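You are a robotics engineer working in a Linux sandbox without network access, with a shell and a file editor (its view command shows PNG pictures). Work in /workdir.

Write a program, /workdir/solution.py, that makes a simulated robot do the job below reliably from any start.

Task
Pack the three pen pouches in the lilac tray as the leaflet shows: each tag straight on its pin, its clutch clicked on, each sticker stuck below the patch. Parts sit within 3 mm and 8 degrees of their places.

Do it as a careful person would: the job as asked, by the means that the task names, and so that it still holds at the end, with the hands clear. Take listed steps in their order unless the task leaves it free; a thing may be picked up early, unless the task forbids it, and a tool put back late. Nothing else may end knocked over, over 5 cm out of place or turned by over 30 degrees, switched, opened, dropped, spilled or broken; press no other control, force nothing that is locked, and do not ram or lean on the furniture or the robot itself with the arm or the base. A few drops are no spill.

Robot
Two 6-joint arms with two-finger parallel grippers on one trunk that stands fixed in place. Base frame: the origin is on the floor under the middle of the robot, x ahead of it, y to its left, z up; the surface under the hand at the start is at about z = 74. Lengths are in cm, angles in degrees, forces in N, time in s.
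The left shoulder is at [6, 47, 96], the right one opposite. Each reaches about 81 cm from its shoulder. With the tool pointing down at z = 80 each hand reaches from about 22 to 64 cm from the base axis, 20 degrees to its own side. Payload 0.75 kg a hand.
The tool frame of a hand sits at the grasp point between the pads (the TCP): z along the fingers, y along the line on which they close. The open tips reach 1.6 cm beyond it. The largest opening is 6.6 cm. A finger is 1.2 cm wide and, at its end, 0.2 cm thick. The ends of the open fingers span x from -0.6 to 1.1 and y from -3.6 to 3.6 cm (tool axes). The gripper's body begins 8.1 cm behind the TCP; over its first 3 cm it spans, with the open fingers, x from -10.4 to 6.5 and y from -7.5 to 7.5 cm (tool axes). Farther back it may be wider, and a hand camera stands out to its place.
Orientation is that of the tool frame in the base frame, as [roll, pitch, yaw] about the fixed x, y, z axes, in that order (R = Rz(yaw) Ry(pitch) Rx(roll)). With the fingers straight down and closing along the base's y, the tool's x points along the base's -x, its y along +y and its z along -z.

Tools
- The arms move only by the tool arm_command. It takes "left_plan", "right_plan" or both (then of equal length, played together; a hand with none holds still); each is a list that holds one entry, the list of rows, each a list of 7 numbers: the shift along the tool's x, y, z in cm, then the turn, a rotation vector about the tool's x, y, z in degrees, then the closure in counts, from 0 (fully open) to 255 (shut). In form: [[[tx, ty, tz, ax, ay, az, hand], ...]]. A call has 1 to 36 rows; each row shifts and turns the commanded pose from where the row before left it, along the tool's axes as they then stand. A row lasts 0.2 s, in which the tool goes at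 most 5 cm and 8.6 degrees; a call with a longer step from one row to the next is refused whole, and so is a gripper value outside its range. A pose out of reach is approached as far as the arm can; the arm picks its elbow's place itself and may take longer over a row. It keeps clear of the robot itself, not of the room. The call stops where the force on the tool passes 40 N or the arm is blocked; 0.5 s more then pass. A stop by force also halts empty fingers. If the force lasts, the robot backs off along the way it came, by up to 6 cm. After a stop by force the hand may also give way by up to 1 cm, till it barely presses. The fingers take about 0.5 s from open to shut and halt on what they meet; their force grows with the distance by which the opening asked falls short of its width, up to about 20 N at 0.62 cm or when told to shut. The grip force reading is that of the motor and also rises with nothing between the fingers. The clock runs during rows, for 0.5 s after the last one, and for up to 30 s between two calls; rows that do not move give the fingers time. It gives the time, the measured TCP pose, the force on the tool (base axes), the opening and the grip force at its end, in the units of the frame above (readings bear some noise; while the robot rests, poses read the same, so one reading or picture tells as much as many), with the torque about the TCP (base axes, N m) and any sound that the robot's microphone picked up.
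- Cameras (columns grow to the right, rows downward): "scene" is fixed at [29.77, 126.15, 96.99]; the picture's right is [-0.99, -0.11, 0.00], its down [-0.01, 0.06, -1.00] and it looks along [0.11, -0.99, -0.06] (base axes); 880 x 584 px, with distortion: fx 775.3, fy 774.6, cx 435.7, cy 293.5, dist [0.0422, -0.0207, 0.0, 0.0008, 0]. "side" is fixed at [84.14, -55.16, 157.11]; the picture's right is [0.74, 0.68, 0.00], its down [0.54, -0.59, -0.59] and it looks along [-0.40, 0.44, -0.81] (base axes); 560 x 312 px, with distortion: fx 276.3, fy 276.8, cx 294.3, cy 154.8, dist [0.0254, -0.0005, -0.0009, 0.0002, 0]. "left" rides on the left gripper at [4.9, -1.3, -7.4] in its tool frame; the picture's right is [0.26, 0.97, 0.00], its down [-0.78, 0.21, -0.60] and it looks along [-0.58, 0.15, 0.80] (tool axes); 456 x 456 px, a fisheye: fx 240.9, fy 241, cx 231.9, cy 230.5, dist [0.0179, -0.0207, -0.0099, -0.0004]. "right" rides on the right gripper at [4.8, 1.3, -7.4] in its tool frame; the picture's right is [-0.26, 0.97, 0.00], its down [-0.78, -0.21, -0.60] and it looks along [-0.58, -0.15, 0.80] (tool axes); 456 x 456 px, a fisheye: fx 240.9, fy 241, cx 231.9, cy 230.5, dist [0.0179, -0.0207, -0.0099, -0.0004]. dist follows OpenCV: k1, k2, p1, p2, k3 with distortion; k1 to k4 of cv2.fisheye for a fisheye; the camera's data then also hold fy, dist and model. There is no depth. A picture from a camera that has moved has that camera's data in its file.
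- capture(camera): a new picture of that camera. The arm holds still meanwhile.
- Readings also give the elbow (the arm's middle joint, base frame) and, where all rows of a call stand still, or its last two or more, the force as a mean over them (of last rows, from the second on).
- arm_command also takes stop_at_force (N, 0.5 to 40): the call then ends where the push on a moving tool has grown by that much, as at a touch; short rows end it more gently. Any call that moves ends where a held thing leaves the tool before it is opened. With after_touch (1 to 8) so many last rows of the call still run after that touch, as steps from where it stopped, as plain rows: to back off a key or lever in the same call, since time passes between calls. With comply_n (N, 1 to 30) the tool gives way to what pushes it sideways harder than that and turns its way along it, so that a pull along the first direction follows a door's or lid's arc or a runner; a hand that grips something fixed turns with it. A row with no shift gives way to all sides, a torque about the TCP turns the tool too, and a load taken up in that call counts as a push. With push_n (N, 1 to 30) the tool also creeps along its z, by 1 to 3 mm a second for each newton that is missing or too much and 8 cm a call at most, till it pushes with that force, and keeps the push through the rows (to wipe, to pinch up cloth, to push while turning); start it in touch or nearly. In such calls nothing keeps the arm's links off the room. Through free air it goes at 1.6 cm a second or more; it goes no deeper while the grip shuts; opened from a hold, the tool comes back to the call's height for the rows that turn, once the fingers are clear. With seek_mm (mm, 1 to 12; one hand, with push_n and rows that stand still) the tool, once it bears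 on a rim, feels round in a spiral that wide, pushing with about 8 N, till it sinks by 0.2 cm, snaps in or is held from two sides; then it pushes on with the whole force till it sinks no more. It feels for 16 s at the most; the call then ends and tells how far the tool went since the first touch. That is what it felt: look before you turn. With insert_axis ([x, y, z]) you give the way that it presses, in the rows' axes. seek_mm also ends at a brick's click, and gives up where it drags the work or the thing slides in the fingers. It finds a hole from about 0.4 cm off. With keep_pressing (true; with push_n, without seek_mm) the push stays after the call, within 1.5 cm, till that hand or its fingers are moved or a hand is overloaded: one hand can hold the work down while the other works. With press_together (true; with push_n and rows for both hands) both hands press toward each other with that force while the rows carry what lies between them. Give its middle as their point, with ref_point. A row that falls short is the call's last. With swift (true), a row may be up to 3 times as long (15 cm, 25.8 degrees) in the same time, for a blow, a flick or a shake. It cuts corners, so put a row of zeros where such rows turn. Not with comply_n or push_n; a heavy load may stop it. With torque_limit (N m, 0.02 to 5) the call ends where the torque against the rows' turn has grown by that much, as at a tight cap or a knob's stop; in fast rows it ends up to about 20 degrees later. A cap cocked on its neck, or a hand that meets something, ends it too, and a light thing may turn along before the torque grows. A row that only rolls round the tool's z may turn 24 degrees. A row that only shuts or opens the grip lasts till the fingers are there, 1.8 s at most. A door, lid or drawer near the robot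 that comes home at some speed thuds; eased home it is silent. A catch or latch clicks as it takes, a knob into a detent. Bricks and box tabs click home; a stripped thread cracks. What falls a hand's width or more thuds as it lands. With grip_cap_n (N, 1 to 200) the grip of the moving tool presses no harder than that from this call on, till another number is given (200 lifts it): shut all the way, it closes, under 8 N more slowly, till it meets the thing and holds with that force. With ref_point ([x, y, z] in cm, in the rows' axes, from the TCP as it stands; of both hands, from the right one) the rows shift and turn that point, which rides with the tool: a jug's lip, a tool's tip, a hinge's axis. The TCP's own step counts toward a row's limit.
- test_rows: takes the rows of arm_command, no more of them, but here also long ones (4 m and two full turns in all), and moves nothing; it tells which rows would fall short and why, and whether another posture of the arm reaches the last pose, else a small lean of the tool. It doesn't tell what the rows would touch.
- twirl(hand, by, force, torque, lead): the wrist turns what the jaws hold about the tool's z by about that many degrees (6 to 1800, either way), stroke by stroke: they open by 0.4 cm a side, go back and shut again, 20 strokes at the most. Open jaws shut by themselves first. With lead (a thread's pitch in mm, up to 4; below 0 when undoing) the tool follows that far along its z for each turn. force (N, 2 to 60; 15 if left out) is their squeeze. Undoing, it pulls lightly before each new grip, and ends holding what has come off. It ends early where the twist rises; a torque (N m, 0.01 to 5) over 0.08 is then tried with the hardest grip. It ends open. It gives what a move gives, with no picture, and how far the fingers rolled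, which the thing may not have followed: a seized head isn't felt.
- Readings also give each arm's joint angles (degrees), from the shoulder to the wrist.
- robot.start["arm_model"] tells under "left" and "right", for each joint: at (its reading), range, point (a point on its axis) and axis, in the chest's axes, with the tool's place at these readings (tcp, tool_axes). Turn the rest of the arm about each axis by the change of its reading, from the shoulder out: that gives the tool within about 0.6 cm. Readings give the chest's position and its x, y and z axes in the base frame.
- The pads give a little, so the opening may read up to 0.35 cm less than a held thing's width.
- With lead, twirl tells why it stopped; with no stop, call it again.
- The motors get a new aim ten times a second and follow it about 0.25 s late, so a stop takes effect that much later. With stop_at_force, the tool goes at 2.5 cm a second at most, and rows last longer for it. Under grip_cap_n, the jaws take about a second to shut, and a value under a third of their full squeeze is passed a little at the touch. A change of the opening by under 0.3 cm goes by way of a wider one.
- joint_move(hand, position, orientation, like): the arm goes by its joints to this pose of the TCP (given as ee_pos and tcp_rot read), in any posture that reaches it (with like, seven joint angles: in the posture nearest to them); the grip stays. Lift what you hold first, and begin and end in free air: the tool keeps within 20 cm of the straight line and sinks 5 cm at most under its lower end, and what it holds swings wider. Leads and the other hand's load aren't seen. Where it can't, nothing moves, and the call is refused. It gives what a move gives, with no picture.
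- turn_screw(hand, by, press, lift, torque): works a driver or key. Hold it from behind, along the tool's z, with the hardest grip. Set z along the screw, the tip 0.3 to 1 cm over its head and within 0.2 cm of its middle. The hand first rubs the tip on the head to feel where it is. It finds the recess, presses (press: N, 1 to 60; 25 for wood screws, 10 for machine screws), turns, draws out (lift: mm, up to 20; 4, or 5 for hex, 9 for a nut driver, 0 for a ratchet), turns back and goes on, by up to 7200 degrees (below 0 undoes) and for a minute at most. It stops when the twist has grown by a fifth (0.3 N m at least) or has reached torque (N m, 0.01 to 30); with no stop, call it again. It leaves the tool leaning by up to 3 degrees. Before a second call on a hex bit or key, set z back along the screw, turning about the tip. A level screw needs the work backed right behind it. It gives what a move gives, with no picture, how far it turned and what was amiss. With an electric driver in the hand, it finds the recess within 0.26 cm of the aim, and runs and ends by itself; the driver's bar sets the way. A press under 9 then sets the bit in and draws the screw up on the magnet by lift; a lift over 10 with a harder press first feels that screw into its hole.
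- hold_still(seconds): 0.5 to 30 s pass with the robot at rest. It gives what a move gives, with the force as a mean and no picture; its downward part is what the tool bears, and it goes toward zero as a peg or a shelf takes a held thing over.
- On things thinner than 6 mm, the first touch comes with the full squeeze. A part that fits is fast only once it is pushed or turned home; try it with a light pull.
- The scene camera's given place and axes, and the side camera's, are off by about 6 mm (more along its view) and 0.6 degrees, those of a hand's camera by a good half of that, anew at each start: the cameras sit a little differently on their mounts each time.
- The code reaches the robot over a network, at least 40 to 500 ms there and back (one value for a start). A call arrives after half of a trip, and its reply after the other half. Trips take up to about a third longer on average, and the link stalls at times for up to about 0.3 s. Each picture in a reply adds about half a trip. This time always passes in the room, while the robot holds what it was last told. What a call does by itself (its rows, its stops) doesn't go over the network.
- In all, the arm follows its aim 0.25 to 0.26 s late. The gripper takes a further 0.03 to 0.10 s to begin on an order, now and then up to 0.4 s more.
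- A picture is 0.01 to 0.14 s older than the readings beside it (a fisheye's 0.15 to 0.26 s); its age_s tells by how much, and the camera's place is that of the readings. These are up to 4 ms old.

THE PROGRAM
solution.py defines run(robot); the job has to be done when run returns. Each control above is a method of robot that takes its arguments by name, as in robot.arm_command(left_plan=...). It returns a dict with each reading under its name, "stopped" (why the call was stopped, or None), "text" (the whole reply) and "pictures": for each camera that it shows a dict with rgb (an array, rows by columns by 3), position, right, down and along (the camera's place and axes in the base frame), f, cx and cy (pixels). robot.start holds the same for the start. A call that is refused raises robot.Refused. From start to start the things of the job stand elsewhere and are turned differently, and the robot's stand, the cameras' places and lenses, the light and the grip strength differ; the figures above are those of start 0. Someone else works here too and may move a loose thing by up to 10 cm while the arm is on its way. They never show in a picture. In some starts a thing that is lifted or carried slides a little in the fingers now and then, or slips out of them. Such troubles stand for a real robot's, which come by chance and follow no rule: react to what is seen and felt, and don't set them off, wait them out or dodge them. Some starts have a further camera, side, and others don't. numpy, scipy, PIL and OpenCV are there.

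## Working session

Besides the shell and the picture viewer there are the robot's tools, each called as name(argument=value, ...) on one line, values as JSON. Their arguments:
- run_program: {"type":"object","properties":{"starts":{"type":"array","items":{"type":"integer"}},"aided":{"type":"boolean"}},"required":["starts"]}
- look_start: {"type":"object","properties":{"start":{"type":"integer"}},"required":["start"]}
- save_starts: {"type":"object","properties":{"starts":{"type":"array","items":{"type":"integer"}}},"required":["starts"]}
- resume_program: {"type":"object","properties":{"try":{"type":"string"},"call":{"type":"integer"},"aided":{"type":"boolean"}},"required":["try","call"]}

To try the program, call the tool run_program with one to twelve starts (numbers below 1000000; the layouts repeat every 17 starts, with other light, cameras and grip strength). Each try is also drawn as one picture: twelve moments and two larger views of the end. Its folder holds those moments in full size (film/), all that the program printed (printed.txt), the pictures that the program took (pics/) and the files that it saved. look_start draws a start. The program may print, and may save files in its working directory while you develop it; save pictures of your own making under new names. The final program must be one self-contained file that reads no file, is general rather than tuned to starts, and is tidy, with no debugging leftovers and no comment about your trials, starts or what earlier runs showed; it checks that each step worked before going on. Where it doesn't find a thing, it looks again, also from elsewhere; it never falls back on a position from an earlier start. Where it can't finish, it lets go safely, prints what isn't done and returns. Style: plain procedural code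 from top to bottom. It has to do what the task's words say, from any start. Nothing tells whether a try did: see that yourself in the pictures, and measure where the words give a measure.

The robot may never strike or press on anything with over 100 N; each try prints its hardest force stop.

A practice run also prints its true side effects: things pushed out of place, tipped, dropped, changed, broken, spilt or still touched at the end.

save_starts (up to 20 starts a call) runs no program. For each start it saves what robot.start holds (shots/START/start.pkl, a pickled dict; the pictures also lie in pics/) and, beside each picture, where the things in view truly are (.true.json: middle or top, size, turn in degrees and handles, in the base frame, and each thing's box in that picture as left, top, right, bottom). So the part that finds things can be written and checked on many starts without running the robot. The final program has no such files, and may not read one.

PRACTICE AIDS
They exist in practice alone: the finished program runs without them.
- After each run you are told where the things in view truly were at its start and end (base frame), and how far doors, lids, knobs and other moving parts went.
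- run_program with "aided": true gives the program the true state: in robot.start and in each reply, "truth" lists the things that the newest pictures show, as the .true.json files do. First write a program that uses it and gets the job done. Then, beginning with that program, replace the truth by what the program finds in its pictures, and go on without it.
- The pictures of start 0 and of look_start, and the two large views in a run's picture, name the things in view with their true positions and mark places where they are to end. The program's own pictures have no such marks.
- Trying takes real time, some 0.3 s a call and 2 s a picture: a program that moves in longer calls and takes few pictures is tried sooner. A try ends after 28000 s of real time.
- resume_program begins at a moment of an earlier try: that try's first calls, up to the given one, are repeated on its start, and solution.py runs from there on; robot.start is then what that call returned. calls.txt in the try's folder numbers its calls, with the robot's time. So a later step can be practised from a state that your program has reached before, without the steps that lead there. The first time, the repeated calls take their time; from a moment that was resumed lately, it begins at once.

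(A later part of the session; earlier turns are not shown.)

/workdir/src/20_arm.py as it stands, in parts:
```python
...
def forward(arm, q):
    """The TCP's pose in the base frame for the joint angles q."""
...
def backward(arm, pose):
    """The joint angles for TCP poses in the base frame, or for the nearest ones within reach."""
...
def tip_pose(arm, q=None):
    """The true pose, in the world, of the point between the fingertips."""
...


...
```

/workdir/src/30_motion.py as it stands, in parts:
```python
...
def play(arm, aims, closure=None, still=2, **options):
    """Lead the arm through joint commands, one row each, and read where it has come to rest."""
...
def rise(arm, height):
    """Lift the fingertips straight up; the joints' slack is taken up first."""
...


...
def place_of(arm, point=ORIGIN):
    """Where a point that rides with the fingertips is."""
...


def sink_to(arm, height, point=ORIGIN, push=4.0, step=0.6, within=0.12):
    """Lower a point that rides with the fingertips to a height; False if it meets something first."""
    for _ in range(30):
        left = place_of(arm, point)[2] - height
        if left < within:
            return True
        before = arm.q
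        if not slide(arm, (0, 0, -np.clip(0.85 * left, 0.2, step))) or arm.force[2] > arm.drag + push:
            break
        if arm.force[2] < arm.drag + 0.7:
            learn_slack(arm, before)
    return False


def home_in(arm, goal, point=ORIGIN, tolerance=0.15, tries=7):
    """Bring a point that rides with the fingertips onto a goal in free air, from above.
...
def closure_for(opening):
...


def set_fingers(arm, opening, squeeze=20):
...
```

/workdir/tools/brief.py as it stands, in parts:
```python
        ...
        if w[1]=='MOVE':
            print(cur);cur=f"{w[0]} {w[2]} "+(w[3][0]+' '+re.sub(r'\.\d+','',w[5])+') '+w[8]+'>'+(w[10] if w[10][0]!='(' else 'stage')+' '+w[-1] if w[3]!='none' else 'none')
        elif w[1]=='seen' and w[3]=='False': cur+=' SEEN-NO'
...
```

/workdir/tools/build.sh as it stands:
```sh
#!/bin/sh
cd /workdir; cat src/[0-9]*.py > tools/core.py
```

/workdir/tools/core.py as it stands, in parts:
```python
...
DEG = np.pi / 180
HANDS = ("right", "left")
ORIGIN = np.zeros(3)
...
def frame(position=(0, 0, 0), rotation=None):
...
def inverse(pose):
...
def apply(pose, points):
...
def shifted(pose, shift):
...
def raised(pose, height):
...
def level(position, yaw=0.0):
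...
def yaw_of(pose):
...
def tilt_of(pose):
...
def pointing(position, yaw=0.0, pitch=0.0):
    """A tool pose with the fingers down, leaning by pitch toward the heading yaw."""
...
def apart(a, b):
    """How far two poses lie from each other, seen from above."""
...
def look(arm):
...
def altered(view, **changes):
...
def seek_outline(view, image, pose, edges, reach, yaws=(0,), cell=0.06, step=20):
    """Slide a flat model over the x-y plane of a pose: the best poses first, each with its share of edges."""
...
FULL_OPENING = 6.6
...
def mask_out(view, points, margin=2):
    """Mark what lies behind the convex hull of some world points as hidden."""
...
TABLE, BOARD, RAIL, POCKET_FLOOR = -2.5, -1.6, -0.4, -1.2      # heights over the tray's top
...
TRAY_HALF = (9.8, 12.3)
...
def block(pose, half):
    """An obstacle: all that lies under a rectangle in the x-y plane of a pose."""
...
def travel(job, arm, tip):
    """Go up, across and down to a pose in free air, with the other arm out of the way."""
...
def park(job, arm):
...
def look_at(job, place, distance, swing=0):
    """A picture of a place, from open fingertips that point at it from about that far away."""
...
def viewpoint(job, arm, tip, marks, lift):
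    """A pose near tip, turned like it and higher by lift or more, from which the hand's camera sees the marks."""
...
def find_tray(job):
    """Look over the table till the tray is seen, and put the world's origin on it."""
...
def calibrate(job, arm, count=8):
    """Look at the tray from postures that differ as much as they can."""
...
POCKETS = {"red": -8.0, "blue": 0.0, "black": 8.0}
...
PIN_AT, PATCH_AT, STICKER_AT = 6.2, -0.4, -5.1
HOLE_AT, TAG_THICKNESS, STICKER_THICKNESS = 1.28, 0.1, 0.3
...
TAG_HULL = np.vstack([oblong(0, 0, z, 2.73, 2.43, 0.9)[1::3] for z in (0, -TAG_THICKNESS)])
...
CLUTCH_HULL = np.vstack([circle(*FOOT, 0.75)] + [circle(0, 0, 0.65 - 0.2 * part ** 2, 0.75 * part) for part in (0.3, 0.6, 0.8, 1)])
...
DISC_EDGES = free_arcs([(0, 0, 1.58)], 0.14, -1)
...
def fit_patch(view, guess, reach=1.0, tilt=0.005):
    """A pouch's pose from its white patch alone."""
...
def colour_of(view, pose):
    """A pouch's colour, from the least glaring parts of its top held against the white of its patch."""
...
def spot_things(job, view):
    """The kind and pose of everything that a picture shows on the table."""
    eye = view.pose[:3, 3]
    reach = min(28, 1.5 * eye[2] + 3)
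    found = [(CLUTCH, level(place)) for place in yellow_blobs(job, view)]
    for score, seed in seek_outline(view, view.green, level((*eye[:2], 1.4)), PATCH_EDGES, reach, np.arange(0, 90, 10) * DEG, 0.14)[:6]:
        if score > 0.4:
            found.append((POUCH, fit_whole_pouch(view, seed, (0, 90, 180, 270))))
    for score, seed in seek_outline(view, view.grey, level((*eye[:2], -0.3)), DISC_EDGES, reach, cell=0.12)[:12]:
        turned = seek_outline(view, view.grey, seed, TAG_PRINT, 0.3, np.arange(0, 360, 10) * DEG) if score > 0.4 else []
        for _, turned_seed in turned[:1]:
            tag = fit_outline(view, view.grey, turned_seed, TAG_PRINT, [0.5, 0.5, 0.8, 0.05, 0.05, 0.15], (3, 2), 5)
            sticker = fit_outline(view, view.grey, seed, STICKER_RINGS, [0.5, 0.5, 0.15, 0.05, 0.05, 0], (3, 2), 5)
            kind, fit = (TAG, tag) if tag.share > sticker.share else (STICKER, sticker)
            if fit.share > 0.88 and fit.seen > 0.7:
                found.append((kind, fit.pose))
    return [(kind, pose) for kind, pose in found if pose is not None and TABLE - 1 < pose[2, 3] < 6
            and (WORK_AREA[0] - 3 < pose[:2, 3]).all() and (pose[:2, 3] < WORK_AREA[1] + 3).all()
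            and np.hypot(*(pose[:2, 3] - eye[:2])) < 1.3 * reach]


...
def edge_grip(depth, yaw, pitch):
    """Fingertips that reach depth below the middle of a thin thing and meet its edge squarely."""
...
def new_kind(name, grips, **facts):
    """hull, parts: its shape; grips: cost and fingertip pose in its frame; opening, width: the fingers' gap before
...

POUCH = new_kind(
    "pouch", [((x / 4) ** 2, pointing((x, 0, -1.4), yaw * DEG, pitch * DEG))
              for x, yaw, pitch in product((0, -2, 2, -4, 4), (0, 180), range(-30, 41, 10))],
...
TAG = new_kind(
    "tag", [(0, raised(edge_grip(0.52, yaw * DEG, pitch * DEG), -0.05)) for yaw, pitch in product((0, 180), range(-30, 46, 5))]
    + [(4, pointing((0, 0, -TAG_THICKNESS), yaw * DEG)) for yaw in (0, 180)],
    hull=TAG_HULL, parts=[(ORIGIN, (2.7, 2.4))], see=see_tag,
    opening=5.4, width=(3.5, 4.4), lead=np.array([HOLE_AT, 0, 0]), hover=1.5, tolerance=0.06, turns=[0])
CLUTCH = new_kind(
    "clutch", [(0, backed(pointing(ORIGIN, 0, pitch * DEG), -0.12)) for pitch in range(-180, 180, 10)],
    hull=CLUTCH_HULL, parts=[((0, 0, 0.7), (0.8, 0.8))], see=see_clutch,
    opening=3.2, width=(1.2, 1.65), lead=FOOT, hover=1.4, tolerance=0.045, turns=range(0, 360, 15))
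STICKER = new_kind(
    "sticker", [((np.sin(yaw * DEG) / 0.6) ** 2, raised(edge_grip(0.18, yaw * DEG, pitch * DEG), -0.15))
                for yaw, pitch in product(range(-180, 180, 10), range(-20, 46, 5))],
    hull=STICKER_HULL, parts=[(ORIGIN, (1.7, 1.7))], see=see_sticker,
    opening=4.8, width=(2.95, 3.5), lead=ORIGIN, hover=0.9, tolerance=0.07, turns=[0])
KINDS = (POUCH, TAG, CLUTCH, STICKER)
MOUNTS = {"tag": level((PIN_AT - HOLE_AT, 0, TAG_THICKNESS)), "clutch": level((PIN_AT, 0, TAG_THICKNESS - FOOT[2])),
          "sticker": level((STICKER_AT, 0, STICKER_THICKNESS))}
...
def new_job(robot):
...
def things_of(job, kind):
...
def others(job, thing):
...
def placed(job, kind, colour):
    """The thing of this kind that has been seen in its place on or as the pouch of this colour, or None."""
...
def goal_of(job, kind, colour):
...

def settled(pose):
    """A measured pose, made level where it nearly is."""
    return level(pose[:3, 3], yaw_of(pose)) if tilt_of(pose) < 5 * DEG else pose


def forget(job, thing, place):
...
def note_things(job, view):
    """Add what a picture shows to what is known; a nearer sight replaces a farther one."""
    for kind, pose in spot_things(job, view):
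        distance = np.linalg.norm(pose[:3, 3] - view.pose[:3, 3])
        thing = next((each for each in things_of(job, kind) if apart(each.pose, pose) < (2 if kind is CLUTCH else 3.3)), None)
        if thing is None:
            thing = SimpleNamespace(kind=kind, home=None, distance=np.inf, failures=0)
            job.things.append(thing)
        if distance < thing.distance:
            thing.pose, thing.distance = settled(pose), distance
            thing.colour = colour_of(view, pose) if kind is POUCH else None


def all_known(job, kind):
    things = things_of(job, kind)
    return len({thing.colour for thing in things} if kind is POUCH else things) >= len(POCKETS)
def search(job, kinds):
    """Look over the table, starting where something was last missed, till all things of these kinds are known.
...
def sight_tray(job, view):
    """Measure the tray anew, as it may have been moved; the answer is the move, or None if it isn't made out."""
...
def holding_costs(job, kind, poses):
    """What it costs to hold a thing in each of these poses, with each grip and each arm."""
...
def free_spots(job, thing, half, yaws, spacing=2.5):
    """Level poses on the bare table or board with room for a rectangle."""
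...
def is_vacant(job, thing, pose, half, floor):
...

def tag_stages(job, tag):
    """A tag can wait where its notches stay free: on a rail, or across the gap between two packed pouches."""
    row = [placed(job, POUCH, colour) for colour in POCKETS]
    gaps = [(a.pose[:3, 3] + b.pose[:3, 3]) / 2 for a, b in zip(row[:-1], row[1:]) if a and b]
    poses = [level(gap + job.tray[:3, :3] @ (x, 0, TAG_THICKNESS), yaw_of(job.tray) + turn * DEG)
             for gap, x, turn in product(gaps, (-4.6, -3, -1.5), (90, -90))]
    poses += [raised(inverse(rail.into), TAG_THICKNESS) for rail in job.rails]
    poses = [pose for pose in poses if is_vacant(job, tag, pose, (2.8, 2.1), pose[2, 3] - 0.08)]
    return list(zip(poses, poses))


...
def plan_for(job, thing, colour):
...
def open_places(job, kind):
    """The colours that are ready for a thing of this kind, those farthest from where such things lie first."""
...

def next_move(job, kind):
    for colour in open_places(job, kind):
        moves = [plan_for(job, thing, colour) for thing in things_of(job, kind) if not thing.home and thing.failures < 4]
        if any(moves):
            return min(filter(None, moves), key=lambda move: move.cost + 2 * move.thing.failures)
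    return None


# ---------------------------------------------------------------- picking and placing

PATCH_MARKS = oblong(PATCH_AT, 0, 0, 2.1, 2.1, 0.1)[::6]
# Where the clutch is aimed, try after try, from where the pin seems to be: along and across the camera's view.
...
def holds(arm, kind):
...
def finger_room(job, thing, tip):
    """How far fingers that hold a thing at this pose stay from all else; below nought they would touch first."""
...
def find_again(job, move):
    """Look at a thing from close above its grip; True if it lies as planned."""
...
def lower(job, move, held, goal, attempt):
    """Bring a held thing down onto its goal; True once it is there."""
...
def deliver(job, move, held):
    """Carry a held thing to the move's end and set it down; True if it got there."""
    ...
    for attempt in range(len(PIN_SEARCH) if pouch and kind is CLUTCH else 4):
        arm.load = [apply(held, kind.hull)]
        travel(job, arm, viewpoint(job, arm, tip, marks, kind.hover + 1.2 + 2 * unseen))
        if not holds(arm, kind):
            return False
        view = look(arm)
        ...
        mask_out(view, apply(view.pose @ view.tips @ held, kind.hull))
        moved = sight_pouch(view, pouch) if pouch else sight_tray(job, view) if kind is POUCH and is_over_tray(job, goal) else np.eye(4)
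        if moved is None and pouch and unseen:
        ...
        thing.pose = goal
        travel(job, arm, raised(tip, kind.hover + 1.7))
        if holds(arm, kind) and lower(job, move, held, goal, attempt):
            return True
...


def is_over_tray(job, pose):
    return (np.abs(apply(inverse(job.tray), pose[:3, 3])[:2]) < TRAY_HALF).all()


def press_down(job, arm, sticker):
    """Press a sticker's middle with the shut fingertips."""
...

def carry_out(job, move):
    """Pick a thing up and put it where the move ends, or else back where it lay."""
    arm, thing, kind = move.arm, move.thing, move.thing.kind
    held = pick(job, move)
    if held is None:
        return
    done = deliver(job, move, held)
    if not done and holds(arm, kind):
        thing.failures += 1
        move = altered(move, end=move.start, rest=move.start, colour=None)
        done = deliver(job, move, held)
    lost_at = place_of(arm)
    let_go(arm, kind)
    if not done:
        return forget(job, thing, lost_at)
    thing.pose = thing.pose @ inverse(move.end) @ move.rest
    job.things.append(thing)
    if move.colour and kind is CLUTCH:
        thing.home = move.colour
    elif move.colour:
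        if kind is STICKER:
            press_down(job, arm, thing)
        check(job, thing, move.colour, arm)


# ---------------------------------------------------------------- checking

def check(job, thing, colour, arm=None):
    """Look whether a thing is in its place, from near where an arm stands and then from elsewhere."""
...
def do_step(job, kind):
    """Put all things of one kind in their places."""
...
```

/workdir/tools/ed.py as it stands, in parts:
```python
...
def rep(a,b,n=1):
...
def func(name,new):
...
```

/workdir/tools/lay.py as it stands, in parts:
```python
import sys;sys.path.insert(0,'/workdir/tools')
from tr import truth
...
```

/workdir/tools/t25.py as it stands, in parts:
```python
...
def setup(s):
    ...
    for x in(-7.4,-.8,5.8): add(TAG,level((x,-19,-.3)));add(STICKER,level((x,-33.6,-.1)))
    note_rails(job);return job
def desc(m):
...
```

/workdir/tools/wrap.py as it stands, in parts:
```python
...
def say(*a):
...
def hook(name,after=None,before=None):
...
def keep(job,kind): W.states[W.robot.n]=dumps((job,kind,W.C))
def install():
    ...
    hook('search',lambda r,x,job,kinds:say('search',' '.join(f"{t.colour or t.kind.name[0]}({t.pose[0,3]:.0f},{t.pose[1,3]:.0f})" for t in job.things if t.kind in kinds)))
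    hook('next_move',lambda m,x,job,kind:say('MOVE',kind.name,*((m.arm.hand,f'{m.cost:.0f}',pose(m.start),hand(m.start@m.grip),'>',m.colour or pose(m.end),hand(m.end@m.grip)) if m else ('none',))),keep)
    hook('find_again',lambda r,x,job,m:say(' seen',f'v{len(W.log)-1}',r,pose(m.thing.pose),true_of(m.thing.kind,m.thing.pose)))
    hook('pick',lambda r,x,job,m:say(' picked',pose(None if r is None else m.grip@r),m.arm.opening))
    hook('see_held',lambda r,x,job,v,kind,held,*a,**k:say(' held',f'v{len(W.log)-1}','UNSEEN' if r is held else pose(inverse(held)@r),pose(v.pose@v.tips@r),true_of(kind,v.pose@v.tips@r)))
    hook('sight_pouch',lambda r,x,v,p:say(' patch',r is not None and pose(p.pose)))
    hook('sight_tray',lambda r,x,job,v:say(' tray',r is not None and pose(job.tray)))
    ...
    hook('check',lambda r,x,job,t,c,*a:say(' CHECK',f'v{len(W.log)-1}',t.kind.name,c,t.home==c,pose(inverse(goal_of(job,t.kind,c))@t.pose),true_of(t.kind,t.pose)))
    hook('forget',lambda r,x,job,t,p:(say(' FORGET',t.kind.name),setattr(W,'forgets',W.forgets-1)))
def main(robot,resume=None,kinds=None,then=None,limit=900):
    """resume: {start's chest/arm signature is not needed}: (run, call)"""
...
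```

```bash
cd /workdir
cat > /tmp/e1.py <<'E'
import sys; sys.path.insert(0,'/workdir/tools')
from ed import *
rep('''    "tag", [(0, raised(edge_grip(0.52, yaw * DEG, pitch * DEG), -0.05)) for yaw, pitch in product((0, 180), range(-30, 46, 5))]
    + [(4, pointing((0, 0, -TAG_THICKNESS), yaw * DEG)) for yaw in (0, 180)],
    hull=TAG_HULL, parts=[(ORIGIN, (2.7, 2.4))], see=see_tag,
    opening=5.4, width=(3.5, 4.4), lead=np.array([HOLE_AT, 0, 0]), hover=1.5, tolerance=0.06, turns=[0])''',
'''    "tag", [(cost, raised(edge_grip(depth, yaw * DEG, pitch * DEG), -TAG_THICKNESS / 2))
            for (cost, depth), yaw, pitch in product(((0, 0.45), (4, 0.05)), TAG_DIAGONALS, range(-20, 46, 5))],
    hull=TAG_HULL, parts=[(ORIGIN, (2.7, 2.4))], see=see_tag,
    opening=FULL_OPENING, width=(5.5, 6.15), lead=np.array([HOLE_AT, 0, 0]), hover=1.5, tolerance=0.06, turns=[0])''')
rep('''POUCH = new_kind(
''','''TAG_DIAGONALS = (51.3, -51.3, 128.7, -128.7)              # the headings at which the pads meet two leaves' tips squarely
POUCH = new_kind(
''')
rep("raised(edge_grip(0.18, yaw * DEG, pitch * DEG), -0.15))","raised(edge_grip(0.13, yaw * DEG, pitch * DEG), -STICKER_THICKNESS / 2))")
rep('''KINDS = (POUCH, TAG, CLUTCH, STICKER)
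''','''PINCH = new_kind("pinch", [(0, shifted(edge_grip(0.5, 0, pitch * DEG), (3.4, 0, 0.05))) for pitch in range(0, 46, 5)])
KINDS = (POUCH, TAG, CLUTCH, STICKER)
''')
func('tag_stages','''
def tag_stages(job, tag):
    """A tag can wait on a free rail, or on a bare spot."""
    rails = [inverse(rail.into) @ level(ORIGIN, yaw) for rail in job.rails for yaw in (0, np.pi)]
    spots = [rail for rail in rails if is_vacant(job, tag, rail, (3.2, 2.8), RAIL)] + free_spots(job, tag, (4.2, 4.2), (0, 90, 180, 270), 5)
    return [(raised(spot, TAG_THICKNESS),) * 2 for spot in spots]
''')
func('note_rails','''
def note_rail(job, thing):
    """The tags and the stickers start out on narrow rails, with their rims free on both sides."""
    rail = level((*thing.pose[:2, 3], RAIL))
    if (thing.kind in (TAG, STICKER) and abs(thing.pose[2, 3] - RAIL - 0.2) < 0.6 and not is_over_tray(job, rail)
            and thing.pose[2, 2] > 0.99):
        job.rails = [each for each in job.rails if apart(inverse(each.into), rail) > 3.3]
        job.rails.append(block(rail, (3.5, 1.3 if thing.kind is TAG else 1.0)))
''')
rep('''            thing.colour = colour_of(view, pose) if kind is POUCH else None


def all_known''','''            thing.colour = colour_of(view, pose) if kind is POUCH else None
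            note_rail(job, thing)


def all_known''')
rep('''        if distance < thing.distance:
''','''        if distance < thing.distance and not thing.home:
''')
func('is_over_tray','')
rep('''def settled(pose):''','''def is_over_tray(job, pose):
    return (np.abs(apply(inverse(job.tray), pose[:3, 3])[:2]) < TRAY_HALF).all()


def settled(pose):''')
func('next_move','''
def next_move(job, kind):
    """The best move for a kind of thing; what lies astray on the tray goes first."""
    loose = [thing for thing in things_of(job, kind) if not thing.home and thing.failures < 5]
    astray = [thing for thing in loose if is_over_tray(job, thing.pose)]
    for things, colour in product((astray, loose), open_places(job, kind)):
        moves = [move for move in (plan_for(job, thing, colour) for thing in things) if move]
        if moves:
            return min(moves, key=lambda move: move.cost + 2 * move.thing.failures)
    return None
''')
func('slide','''
def slide(arm, *shifts, still=2):
    """Shift the commanded pose without turning it; small turns would jolt the wrist."""
    pose, aims = forward(arm, arm.aim), []
    for shift in shifts:
        count = max(1, round(np.linalg.norm(shift) / 0.4))
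        aims += [backward(arm, shifted(pose, np.multiply(shift, (k + 1) / count))) for k in range(count)]
        pose = shifted(pose, shift)
    return play(arm, aims, still=still)
''')
rep('''push=4.0, step=0.6, within=0.12):''','''push=4.0, step=0.6, within=0.12, still=2):''')
rep('''-np.clip(0.85 * left, 0.2, step))) or''','''-np.clip(0.85 * left, 0.2, step)), still=still) or''')
func('pick','''
def reach_down(job, move, tip):
    """Lower the open fingers round a thing; True if they stand at the depth of its grip.

    A thin thing that lies flat is taken with the fingertips resting on the ground beside it.
    """
    arm, kind, depth = move.arm, move.thing.kind, tip[2, 3]
    if not (travel(job, arm, raised(tip, 2.6)) and home_in(arm, tip[:3, 3] + (0, 0, 1.0), tolerance=0.2 if kind is POUCH else 0.12)):
        return False
    if kind in (TAG, STICKER) and finger_room(job, move.thing, raised(tip, -0.25)) < 0:
        sink_to(arm, depth - 0.4, push=1.5, step=0.22)
    elif kind is STICKER:
        sink_to(arm, depth, step=0.3, within=0.1, still=6)
    else:
        sink_to(arm, depth + 0.05, step=0.5)
    return place_of(arm)[2] < depth + 0.3


def pick(job, move):
    """Take a thing up; the answer is its pose in the fingertips' frame, or None."""
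    arm, thing, kind = move.arm, move.thing, move.thing.kind
    if arm.closure != closure_for(kind.opening):
        set_fingers(arm, kind.opening)
    if not find_again(job, move):
        return None
    tip = move.start @ move.grip
    if reach_down(job, move, tip):
        for squeeze in (7, 20) if kind is TAG else (20,):
            set_fingers(arm, 0, squeeze)
    held = frame(apply(inverse(tip_pose(arm)), tip[:3, 3]) * (1, 0, 1)) @ inverse(move.grip)
    if arm.closure == 255 and holds(arm, kind) and rise(arm, 2.5) and holds(arm, kind):
        job.things = others(job, thing)
        return held
    thing.failures += 1
    let_go(arm, kind.opening)
    return None
''')
func('let_go','''
def let_go(arm, opening):
    arm.load = []
    set_fingers(arm, opening)
    rise(arm, 2.5)
''')
rep('''        travel(job, arm, raised(tip, kind.hover + 1.7))
        if holds(arm, kind) and lower(job, move, held, goal, attempt):''','''        if travel(job, arm, raised(tip, kind.hover + 1.7)) and holds(arm, kind) and lower(job, move, held, goal, attempt):''')
func('carry_out','''
def carry_out(job, move):
    """Pick a thing up and put it where the move ends, or else back where it lay."""
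    arm, thing, kind = move.arm, move.thing, move.thing.kind
    held = pick(job, move)
    if held is None:
        return
    done = deliver(job, move, held)
    if not done and holds(arm, kind):
        thing.failures += 1
        move = altered(move, end=move.start, rest=move.start, colour=None)
        done = deliver(job, move, held)
    if not done and holds(arm, kind):
        sink_to(arm, TABLE, push=3)
    lost_at, arm.heard = place_of(arm), ""
    let_go(arm, kind.opening)
    if not done:
        return forget(job, thing, lost_at)
    thing.pose = thing.pose @ inverse(move.end) @ move.rest
    job.things.append(thing)
    if move.colour and kind is CLUTCH:
        thing.home = None if "pop" in arm.heard else move.colour
    elif move.colour:
        if kind is STICKER:
            press_down(job, arm, thing)
        check(job, thing, move.colour, arm)
    thing.failures += bool(move.colour and not thing.home)
''')
func('check','''
def is_in_place(thing, miss):
    """Whether a thing that lies like this from its goal may stay; a tag on its pin can be turned straight later."""
    kind = thing.kind
    shift = apply(miss, kind.lead) - kind.lead
    reach = 0.29 if kind is POUCH or thing.failures > 1 else 0.22
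    return (tilt_of(miss) < 8 * DEG and abs(yaw_of(miss)) < (16 if kind is TAG else 6.5) * DEG
            and np.hypot(*shift[:2]) < reach and abs(shift[2]) < 0.4)


def check(job, thing, colour, arm=None):
    """Look whether a thing is in its place, from near where an arm stands and then from elsewhere."""
    kind, pouch = thing.kind, placed(job, POUCH, colour)
    clutch = placed(job, CLUTCH, colour) if kind is TAG else None
    marks = np.vstack([apply(thing.pose, kind.hull), apply((pouch or thing).pose, PATCH_MARKS)])
    for swing in (None, 0, 30, -30)[arm is None:]:
        if swing is None:
            travel(job, arm, viewpoint(job, arm, frame(place_of(arm), arm.meant), marks, 0.5))
        view = look(arm) if swing is None else look_at(job, marks.mean(axis=0), 5, swing)
        base = sight_tray(job, view) if kind is POUCH else sight_pouch(job, view, pouch)
        if clutch:
            mask_out(view, apply(clutch.pose, CLUTCH_HULL))
        pose = kind.see(job, view, thing.pose)
        if pose is not None and (base is not None or kind is POUCH):
            break
    if pose is not None:
        thing.pose = settled(pose)
        thing.home = colour if clutch or is_in_place(thing, inverse(goal_of(job, kind, colour)) @ pose) else None
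    elif not clutch:
        forget(job, thing, thing.pose[:3, 3])


def is_askew(job, tag):
    return bool(tag.home) and abs(yaw_of(inverse(goal_of(job, TAG, tag.home)) @ tag.pose)) > 4.5 * DEG


def straighten(job, tag):
    """Pinch a pouch at its tag's rear leaves: the tag is barely narrower than the pouch, so this turns it straight."""
    pouch = placed(job, POUCH, tag.home)
    costs = holding_costs(job, PINCH, pouch.pose[None])[0]
    grip, hand = np.unravel_index(np.argmin(costs), costs.shape)
    arm, grip = job.arms[HANDS[hand]], PINCH.grips[grip]
    set_fingers(arm, FULL_OPENING)
    travel(job, arm, viewpoint(job, arm, pouch.pose @ grip, apply(pouch.pose, PATCH_MARKS), 3))
    if sight_pouch(job, look(arm), pouch) is not None:
        tip = pouch.pose @ grip
        if (travel(job, arm, raised(tip, 2.8)) and home_in(arm, tip[:3, 3] + (0, 0, 1.2), tolerance=0.1)
                and sink_to(arm, tip[2, 3], push=3, step=0.4)):
            set_fingers(arm, 0, 7)
        let_go(arm, FULL_OPENING)
    check(job, tag, tag.home, arm)


def review(job, kinds):
    """Look once more at the placed things of these kinds, and turn tags straight that have swivelled."""
    for kind, colour in product(kinds, POCKETS):
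        if placed(job, kind, colour):
            check(job, placed(job, kind, colour), colour)
    for tag in things_of(job, TAG) * 3:
        if is_askew(job, tag):
            straighten(job, tag)
''')
func('sight_pouch','''
def sight_pouch(job, view, pouch):
    """Measure a packed pouch anew by its patch; the answer is its move, or None if the patch isn't made out."""
    pose = fit_patch(view, pouch.pose)
    if pose is None:
        return None
    move = settled(pose) @ inverse(pouch.pose)
    for thing in job.things:
        if thing.home == pouch.home:
            thing.pose = move @ thing.pose
    return move
''')
rep("moved = sight_pouch(view, pouch) if pouch","moved = sight_pouch(job, view, pouch) if pouch")
func('run','''
def pack(job):
    """Follow the leaflet: pouches, tags, clutches, stickers."""
    if not (find_tray(job) and all(calibrate(job, arm) for arm in job.arms.values())):
        return print("The tray wasn't made out.")
    job.hint = np.array([0, 25, 0])
    search(job, KINDS)
    for kind, reviewed in ((POUCH, []), (TAG, []), (CLUTCH, [TAG]), (STICKER, [TAG, STICKER])):
        do_step(job, kind)
        review(job, reviewed)
    if open_places(job, STICKER):
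        do_step(job, STICKER)


def withdraw(job):
    """Set down what is still held, and take the hand well clear."""
    arm = job.working
    if arm and arm.load:
        sink_to(arm, TABLE, push=3)
        let_go(arm, FULL_OPENING)
    if arm:
        park(job, arm)


def run(robot):
    job = new_job(robot)
    try:
        pack(job)
    except robot.Refused as refusal:
        print("The robot refused a move:", refusal)
    withdraw(job)
    for kind, colour in product(KINDS, POCKETS):
        if not placed(job, kind, colour):
            print(f"Not done: the {colour} pouch" + ("" if kind is POUCH else f"'s {kind.name}") + " isn't in its place.")
    for tag in things_of(job, TAG):
        if is_askew(job, tag):
            print(f"Not done: the {tag.home} pouch's tag isn't quite straight.")
''')
rep('''    for score, seed in seek_outline(view, view.grey, level((*eye[:2], -0.3)), DISC_EDGES, reach, cell=0.12)[:12]:
''','''    discs = [each for height in (2.1, BOARD, RAIL) for each in seek_outline(view, view.grey, level((*eye[:2], height)), DISC_EDGES, reach, cell=0.12)[:12]]
    for score, seed in discs:
''')
E
python3 /tmp/e1.py && sh tools/build.sh
sed -i 's/note_rails(job);return job/[note_rail(job,t) for t in job.things];return job/' tools/t25.py
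sed -i "s/hook('sight_pouch',lambda r,x,v,p:/hook('sight_pouch',lambda r,x,job,v,p:/" tools/wrap.py
time python3 tools/t25.py 2>&1 | grep -v -e '^   pou' -e '^   clu' | cut -c1-170
```

```text
== 0
   tag r2:y51p10>y51p10=bla r2:y51p5>y51p5=blu r2:y51p5>y51p5=red 2s
   sti r1:y-0p5>y-0p5=bla r1:y-0p5>y-0p5=blu r1:y-0p5>y-0p5=red 3s
== 1
   tag r3:y51p20>y51p20=bla r2:y51p5>y51p5=blu r2:y51p5>y51p5=red 4s
   sti r1:y-0p5>y-0p5=bla r1:y-0p5>y-0p5=blu r1:y-0p5>y-0p5=red 4s
== 2
   tag r6:y51p40>y51p40=blu r3:y51p30>y51p30=red NONE 3s
   sti r5:y50p40>y50p40=bla r2:y40p25>y40p25=blu r1:y-0p10>y-0p10=red 3s
== 3
   tag r5:y51p35>y51p35=bla r3:y51p20>y51p20=blu r2:y51p10>y51p10=red 2s
   sti r2:y30p25>y30p25=bla r1:y-0p5>y-0p5=blu r1:y-0p5>y-0p5=red 2s
== 4
   tag r3:y51p35>y51p35=blu r2:y51p20>y51p20=red NONE 4s
   sti r3:y30p30>y30p30=bla r1:y10p15>y10p15=blu r1:y-0p5>y-0p5=red 4s
== 5
   tag l8:y-51p35>y-51p35=bla r2:y51p25>y51p25=blu r2:y51p10>y51p10=red 0s
   sti r3:y50p25>y50p25=bla r1:y10p10>y10p10=blu r1:y-0p5>y-0p5=red 7s
== 6
   tag r2:y51p10>y51p10=bla r2:y51p5>y51p5=blu r2:y51p5>y51p5=red 5s
   sti r1:y-0p5>y-0p5=bla r1:y-0p5>y-0p5=blu r1:y-0p5>y-0p5=red 6s
== 7
   tag r2:y51p20>y51p20=bla r2:y51p5>y51p5=blu r2:y51p5>y51p5=red 2s
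   sti r1:y-0p5>y-0p5=bla r1:y-0p5>y-0p5=blu r1:y-0p5>y-0p5=red 3s
== 8
   tag r5:y51p35>y51p35=bla r3:y51p20>y51p20=blu r2:y51p10>y51p10=red 2s
   sti r2:y30p25>y30p25=bla r1:y-0p5>y-0p5=blu r1:y-0p5>y-0p5=red 2s
== 9
   tag r2:y51p5>y51p5=bla r2:y51p5>y51p5=blu r2:y51p5>y51p5=red 4s
   sti r1:y-0p5>y-0p5=bla r1:y-0p5>y-0p5=blu r1:y-0p5>y-0p5=red 5s
== 10
   tag r2:y51p5>y51p5=bla r2:y51p5>y51p5=blu r2:y51p0>y51p0=red 3s
   sti r1:y-0p5>y-0p5=bla r1:y-0p5>y-0p5=blu r1:y-0p5>y-0p5=red 6s
== 11
   tag r3:y51p35>y51p35=blu r2:y51p20>y51p20=red NONE 2s
   sti r3:y30p30>y30p30=bla r1:y10p15>y10p15=blu r1:y-0p5>y-0p5=red 3s
== 12
   tag r2:y51p20>y51p20=bla r2:y51p5>y51p5=blu r2:y51p5>y51p5=red 2s
   sti r1:y-0p5>y-0p5=bla r1:y-0p5>y-0p5=blu r1:y-0p5>y-0p5=red 5s
== 13
   tag r2:y51p20>y51p20=bla r2:y51p5>y51p5=blu r2:y51p5>y51p5=red 4s
   sti r1:y-0p5>y-0p5=bla r1:y-0p5>y-0p5=blu r1:y-0p5>y-0p5=red 4s
== 14
   tag r3:y51p20>y51p20=bla r2:y51p5>y51p5=blu r2:y51p5>y51p5=red 4s
   sti r1:y-0p5>y-0p5=bla r1:y-0p5>y-0p5=blu r1:y-0p5>y-0p5=red 4s
== 15
   tag r2:y51p10>y51p10=bla r2:y51p5>y51p5=blu r2:y51p5>y51p5=red 4s
   sti r1:y-0p5>y-0p5=bla r1:y-0p5>y-0p5=blu r1:y-0p5>y-0p5=red 4s
== 16
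   tag r2:y51p10>y51p10=bla r2:y51p5>y51p5=blu r2:y51p5>y51p5=red 2s
   sti r1:y-0p5>y-0p5=bla r1:y-0p5>y-0p5=blu r1:y-0p5>y-0p5=red 3s
real	1m10.705s
user	1m9.377s
sys	0m1.226s
```

```bash
cd /workdir && cat > /tmp/e2.py <<'E'
import sys; sys.path.insert(0,'/workdir/tools')
from ed import *
func('tag_stages','''
def tag_stages(job, tag):
    """A tag can wait on a free rail, on a bare spot, or on a packed pouch with two leaves' tips reaching over its sides."""
    spots = [inverse(rail.into) @ level(ORIGIN, yaw) for rail in job.rails for yaw in (0, np.pi)]
    spots += [pouch.pose @ level((STICKER_AT, 0, 0), (diagonal + turn) * DEG) for pouch in things_of(job, POUCH) if pouch.home
              for diagonal, turn in product(TAG_DIAGONALS, (-12, 0, 12))]
    spots = [spot for spot in spots if is_vacant(job, tag, spot, (2.8, 2.8), spot[2, 3])]
    return [(raised(spot, TAG_THICKNESS),) * 2 for spot in spots + free_spots(job, tag, (4.2, 4.2), range(0, 360, 45), 5)]
''')
E
python3 /tmp/e2.py && sh tools/build.sh; python3 tools/t25.py 2 3 4 5 11 2>&1 | cut -c1-250
```

```text
== 2
   pou l12:y6p20>y-0p20@(0,0) r4:y-0p40>y-0p40=red l1:y12p30>y-0p30=blu l1:y-176p10>y-0p10=bla 2s
   tag r10:y51p30>y91p30@(-5,0) l3:y-12p20>y-51p20=bla r8:y51p45>y51p45=blu r3:y51p25>y51p25=red 4s
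   clu l1:y-61p20>y-45p20=bla r5:y-1p40>y45p40=blu r2:y89p30>y45p30=red 4s
   sti r5:y50p40>y50p40=bla r2:y40p25>y40p25=blu r1:y-0p10>y-0p10=red 4s
== 3
   pou l8:y-169p30>y-0p30@(0,0) r1:y-0p20>y-0p20=red l2:y-1p30>y-0p30=blu l0:y2p10>y-0p10=bla 2s
   tag r5:y51p35>y51p35=bla r3:y51p20>y51p20=blu r2:y51p10>y51p10=red 2s
   clu l1:y-76p20>y-45p20=bla r2:y-61p30>y45p30=blu 2s
   sti r2:y30p25>y30p25=bla r1:y-0p5>y-0p5=blu r1:y-0p5>y-0p5=red 3s
== 4
   pou l17:y6p10>y-0p10@(-8,42) l12:y-0p-30>y180p-30@(0,0) r1:y-0p30>y-0p30=red l5:y-1p40>y-0p40=blu l2:y179p20>y-0p20=bla 3s
   tag r10:y51p20>y91p20@(-5,0) l3:y-12p30>y-51p30=bla r3:y51p35>y51p35=blu r2:y51p20>y51p20=red 4s
   clu r6:y14p0>y45p0@(-16,-8) l1:y-60p30>y-45p30=bla r3:y44p40>y45p40=blu 5s
   sti r3:y30p30>y30p30=bla r1:y10p15>y10p15=blu r1:y-0p5>y-0p5=red 5s
== 5
   pou l3:y-6p20>y-0p20=red l0:y-1p10>y-0p10=blu l0:y4p0>y-0p0=bla 0s
   tag l8:y-51p35>y-51p35=bla r2:y51p25>y51p25=blu r2:y51p10>y51p10=red 2s
   clu r5:y149p40>y45p40=bla r15:y119p-30>y45p40@(-16,15) l8:y45p-30>y-45p40@(-16,-15) l0:y-75p20>y-45p20=blu r16:y104p40>y-90p-30@(-1,-25) r7:y-90p40>y-0p-30@(-1,-25) r0:y30p10>y45p10=red 9s
   sti r3:y50p25>y50p25=bla r1:y10p10>y10p10=blu r1:y-0p5>y-0p5=red 9s
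== 11
   pou l12:y-10p-30>y180p-30@(0,0) r1:y-0p30>y-0p30=red l5:y-1p40>y-0p40=blu l1:y2p20>y-0p20=bla 2s
   tag r10:y51p20>y91p20@(-5,0) l3:y-12p30>y-51p30=bla r3:y51p35>y51p35=blu r2:y51p20>y51p20=red 3s
   clu l1:y-61p30>y-45p30=bla r3:y-16p40>y45p40=blu r1:y14p20>y45p20=red 4s
   sti r3:y30p30>y30p30=bla r1:y10p15>y10p15=blu r1:y-0p5>y-0p5=red 4s
```

```bash
cd /workdir && cat > tools/devsol.py <<'E'
import sys; sys.path.insert(0,'/workdir/tools')
import wrap
def run(robot): wrap.main(robot,limit=1100)
E
cp tools/devsol.py solution.py
python3 - <<'E'
s=open('/workdir/tools/wrap.py').read()
s=s.replace("    hook('forget',","    hook('straighten',None,lambda job,t:say('MOVE straighten none',t.home))\n    hook('review',None,lambda job,k:(keep(job,STICKER),say('MOVE review none')))\n    hook('reach_down',lambda r,x,job,m,tip:say(' reached',r,np.round(place_of(m.arm)-tip[:3,3],2),f'F {m.arm.force[2]-m.arm.drag:.1f}'))\n    hook('forget',")
s=s.replace("hook('pick',lambda r,x,job,m:say(' picked',pose(None if r is None else m.grip@r),m.arm.opening))","hook('pick',lambda r,x,job,m:say(' picked',pose(None if r is None else m.grip@r),m.arm.opening))")
open('/workdir/tools/wrap.py','w').write(s)
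s=open('/workdir/tools/brief.py').read()
s=s.replace("if w[3]!='none' else 'none')","if w[3]!='none' else 'none' if w[2] not in('review','straighten') else '')")
open('/workdir/tools/brief.py','w').write(s)
E
```

```text
(no output)
```

run_program(starts=[36,39,44,46], aided=true)

```text
start 36: the program ran to its end; ended at 917 s after 391 calls; force stops 0; side effects: none; picture: runs/044_start36/film.png
truly, at the start (base frame, cm): black pen pouch middle [42.0, 28.5, 77.0], turned 94.0 degrees; small hang tag middle [45.9, -16.5, 76.2], turned -87.0 degrees; domed sticker middle [45.9, -31.1, 76.3], turned -90.0 degrees; blue pen pouch middle [64.9, 27.9, 76.9], turned -78.0 degrees; small hang tag middle [52.5, -16.5, 76.2], turned -94.0 degrees; domed sticker middle [52.5, -31.1, 76.3], turned -90.0 degrees; red pen pouch middle [51.1, 45.1, 76.1], turned -84.0 degrees; small hang tag middle [59.1, -16.5, 76.2], turned -88.0 degrees; domed sticker middle [59.1, -31.1, 76.3], turned -90.0 degrees; pin clutch middle [46.0, -40.8, 74.6], turned 0.0 degrees; pin clutch middle [34.7, -7.5, 74.6], turned 30.0 degrees; pin clutch middle [62.8, -22.6, 75.5], turned -77.0 degrees; green work board middle [52.5, 2.5, 75.0], turned -90.0 degrees; lilac packing tray middle [53.3, 2.5, 75.7], turned -90.0 degrees
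truly, at the end (base frame, cm): black pen pouch middle [53.0, 10.0, 77.4], turned -90.0 degrees; small hang tag middle [58.1, -5.8, 78.6], turned -86.0 degrees; domed sticker middle [45.9, -31.4, 76.3], turned -90.0 degrees; blue pen pouch middle [53.1, 2.1, 77.4], turned -90.0 degrees; small hang tag middle [57.9, 10.0, 78.6], turned -90.0 degrees; domed sticker middle [52.5, -31.3, 76.3], turned -90.0 degrees; red pen pouch middle [53.1, -5.7, 77.4], turned -90.0 degrees; small hang tag middle [58.1, 2.0, 78.6], turned -86.0 degrees; domed sticker middle [59.1, -31.3, 76.3], turned -90.0 degrees; pin clutch middle [40.6, -41.2, 74.6], turned 20.0 degrees; pin clutch middle [59.3, 10.0, 79.3], turned 45.0 degrees; pin clutch middle [59.4, 2.0, 79.3], turned -31.0 degrees; green work board middle [52.4, 2.3, 75.0], turned -90.0 degrees; lilac packing tray middle [53.2, 2.1, 75.7], turned -90.0 degrees
aborted
calls 391 views 66 real 696 cpu 39 home 8

start 39: the program ran to its end; ended at 1006 s after 535 calls; force stops 0; side effects: none; picture: runs/044_start39/film.png
truly, at the start (base frame, cm): black pen pouch middle [32.4, 28.8, 77.0], turned -86.0 degrees; small hang tag middle [35.9, -16.5, 76.2], turned -87.0 degrees; domed sticker middle [35.9, -31.1, 76.3], turned -90.0 degrees; blue pen pouch middle [42.5, 20.5, 77.0], turned -91.0 degrees; small hang tag middle [42.5, -16.5, 76.2], turned -94.0 degrees; domed sticker middle [42.5, -31.1, 76.3], turned -90.0 degrees; red pen pouch middle [52.5, 35.9, 77.0], turned -96.0 degrees; small hang tag middle [49.1, -16.5, 76.2], turned -88.0 degrees; domed sticker middle [49.1, -31.1, 76.3], turned -90.0 degrees; pin clutch middle [33.2, -45.7, 74.6], turned 136.0 degrees; pin clutch middle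 [27.8, -5.6, 74.6], turned 76.0 degrees; lilac packing tray middle [43.3, 2.5, 75.7], turned -90.0 degrees; green work board middle [42.5, 2.5, 75.0], turned -90.0 degrees
truly, at the end (base frame, cm): black pen pouch middle [43.2, 10.2, 77.4], turned -90.0 degrees; small hang tag middle [48.2, -5.9, 78.6], turned -86.0 degrees; domed sticker middle [36.1, -31.4, 76.3], turned -90.0 degrees; blue pen pouch middle [43.2, 2.2, 77.4], turned -90.0 degrees; small hang tag middle [48.2, 2.2, 78.6], turned -89.0 degrees; domed sticker middle [42.7, -31.4, 76.3], turned -90.0 degrees; red pen pouch middle [43.2, -5.8, 77.4], turned -90.0 degrees; small hang tag middle [48.2, 10.1, 78.6], turned -89.0 degrees; domed sticker middle [49.3, -31.3, 76.3], turned -90.0 degrees; pin clutch middle [28.3, -17.8, 74.7], turned 42.0 degrees; pin clutch middle [49.5, 10.2, 79.3], turned -134.0 degrees; pin clutch middle [23.9, -11.5, 74.7], turned 76.0 degrees; green work board middle [42.5, 2.2, 75.0], turned -90.0 degrees; lilac packing tray middle [43.3, 2.2, 75.7], turned -90.0 degrees
aborted
calls 535 views 80 real 727 cpu 51 home 7

start 44: the program ran to its end; ended at 606 s after 265 calls; force stops 0; side effects: none; picture: runs/044_start44/film.png
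truly, at the start (base frame, cm): black pen pouch middle [52.2, 19.4, 76.1], turned -95.0 degrees; small hang tag middle [35.9, -46.5, 76.2], turned -87.0 degrees; domed sticker middle [35.9, -61.1, 76.3], turned -90.0 degrees; blue pen pouch middle [30.7, -4.8, 77.0], turned -55.0 degrees; small hang tag middle [42.5, -46.5, 76.2], turned -94.0 degrees; domed sticker middle [42.5, -61.1, 76.3], turned -90.0 degrees; red pen pouch middle [50.2, 0.8, 77.0], turned 117.0 degrees; small hang tag middle [49.1, -46.5, 76.2], turned -88.0 degrees; domed sticker middle [49.1, -61.1, 76.3], turned -90.0 degrees; pin clutch middle [27.9, -26.3, 74.6], turned 157.0 degrees; pin clutch middle [55.5, -56.4, 74.6], turned 23.0 degrees; pin clutch middle [41.8, -69.6, 74.6], turned -98.0 degrees; lilac packing tray middle [43.3, -27.5, 75.7], turned -90.0 degrees; green work board middle [42.5, -27.5, 75.0], turned -90.0 degrees; tagging leaflet middle [77.3, -36.4, 87.3], turned -97.0 degrees
truly, at the end (base frame, cm): black pen pouch middle [52.2, 19.4, 76.1], turned -95.0 degrees; small hang tag middle [35.9, -46.5, 76.2], turned -87.0 degrees; domed sticker middle [35.9, -61.1, 76.3], turned -90.0 degrees; blue pen pouch middle [30.7, -4.8, 77.0], turned -55.0 degrees; small hang tag middle [48.2, -35.3, 78.6], turned -90.0 degrees; domed sticker middle [42.5, -61.1, 76.3], turned -90.0 degrees; red pen pouch middle [43.3, -35.4, 77.4], turned -90.0 degrees; small hang tag middle [49.1, -46.5, 76.2], turned -88.0 degrees; domed sticker middle [38.2, -35.4, 78.6], turned -90.0 degrees; pin clutch middle [49.5, -35.3, 79.3], turned 172.0 degrees; pin clutch middle [55.5, -56.4, 74.6], turned 23.0 degrees; pin clutch middle [41.8, -69.6, 74.6], turned -98.0 degrees; green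 work board middle [42.5, -27.5, 75.0], turned -90.0 degrees; lilac packing tray middle [43.3, -27.5, 75.7], turned -90.0 degrees
Not done: the blue pouch isn't in its place.
Not done: the black pouch isn't in its place.
Not done: the blue pouch's tag isn't in its place.
Not done: the black pouch's tag isn't in its place.
Not done: the blue pouch's clutch isn't in its place.
Not done: the black pouch's clutch isn't in its place.
Not done: the blue pouch's sticker isn't in its place.
Not done: the black pouch's sticker isn't in its place.
calls 265 views 58 real 480 cpu 27 home 4

start 46: the program ran to its end; ended at 1984 s after 1100 calls; force stops 0; side effects: tag clutch is still touched; picture: runs/044_start46/film.png
truly, at the start (base frame, cm): black pen pouch middle [33.7, 22.7, 77.0], turned -57.0 degrees; small hang tag middle [35.9, -26.5, 76.2], turned -87.0 degrees; domed sticker middle [35.9, -41.1, 76.3], turned -90.0 degrees; blue pen pouch middle [42.5, 10.5, 77.0], turned -91.0 degrees; small hang tag middle [42.5, -26.5, 76.2], turned -94.0 degrees; domed sticker middle [42.5, -41.1, 76.3], turned -90.0 degrees; red pen pouch middle [52.3, 26.0, 77.0], turned -90.0 degrees; small hang tag middle [49.1, -26.5, 76.2], turned -88.0 degrees; domed sticker middle [49.1, -41.1, 76.3], turned -90.0 degrees; pin clutch middle [57.5, -13.5, 74.6], turned -37.0 degrees; pin clutch middle [31.0, -41.1, 75.5], turned 140.0 degrees; pin clutch middle [55.5, -32.0, 74.7], turned 77.0 degrees; lilac packing tray middle [43.3, -7.5, 75.7], turned -90.0 degrees; green work board middle [42.5, -7.5, 75.0], turned -90.0 degrees
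truly, at the end (base frame, cm): black pen pouch middle [43.2, 0.3, 77.4], turned -90.0 degrees; small hang tag middle [48.2, -15.6, 78.6], turned -86.0 degrees; domed sticker middle [35.7, -41.2, 76.3], turned -90.0 degrees; blue pen pouch middle [43.2, -7.6, 77.4], turned -90.0 degrees; small hang tag middle [48.1, 0.2, 78.6], turned -89.0 degrees; domed sticker middle [42.3, -41.2, 76.3], turned -90.0 degrees; red pen pouch middle [43.2, -15.6, 77.4], turned -90.0 degrees; small hang tag middle [48.1, -7.6, 78.6], turned -88.0 degrees; domed sticker middle [48.9, -41.2, 76.3], turned -90.0 degrees; pin clutch middle [49.4, 0.2, 79.3], turned -68.0 degrees; pin clutch middle [49.4, -7.5, 79.3], turned -70.0 degrees; pin clutch middle [49.4, -15.6, 79.3], turned -8.0 degrees; lilac packing tray middle [43.2, -7.6, 75.7], turned -90.0 degrees; green work board middle [42.4, -7.6, 75.0], turned -90.0 degrees; blue work board middle [53.0, -7.5, 53.1], turned -90.0 degrees; tagging leaflet middle [79.6, 2.5, 87.3], turned -91.0 degrees
aborted
calls 1100 views 88 real 1588 cpu 43 home 8
```

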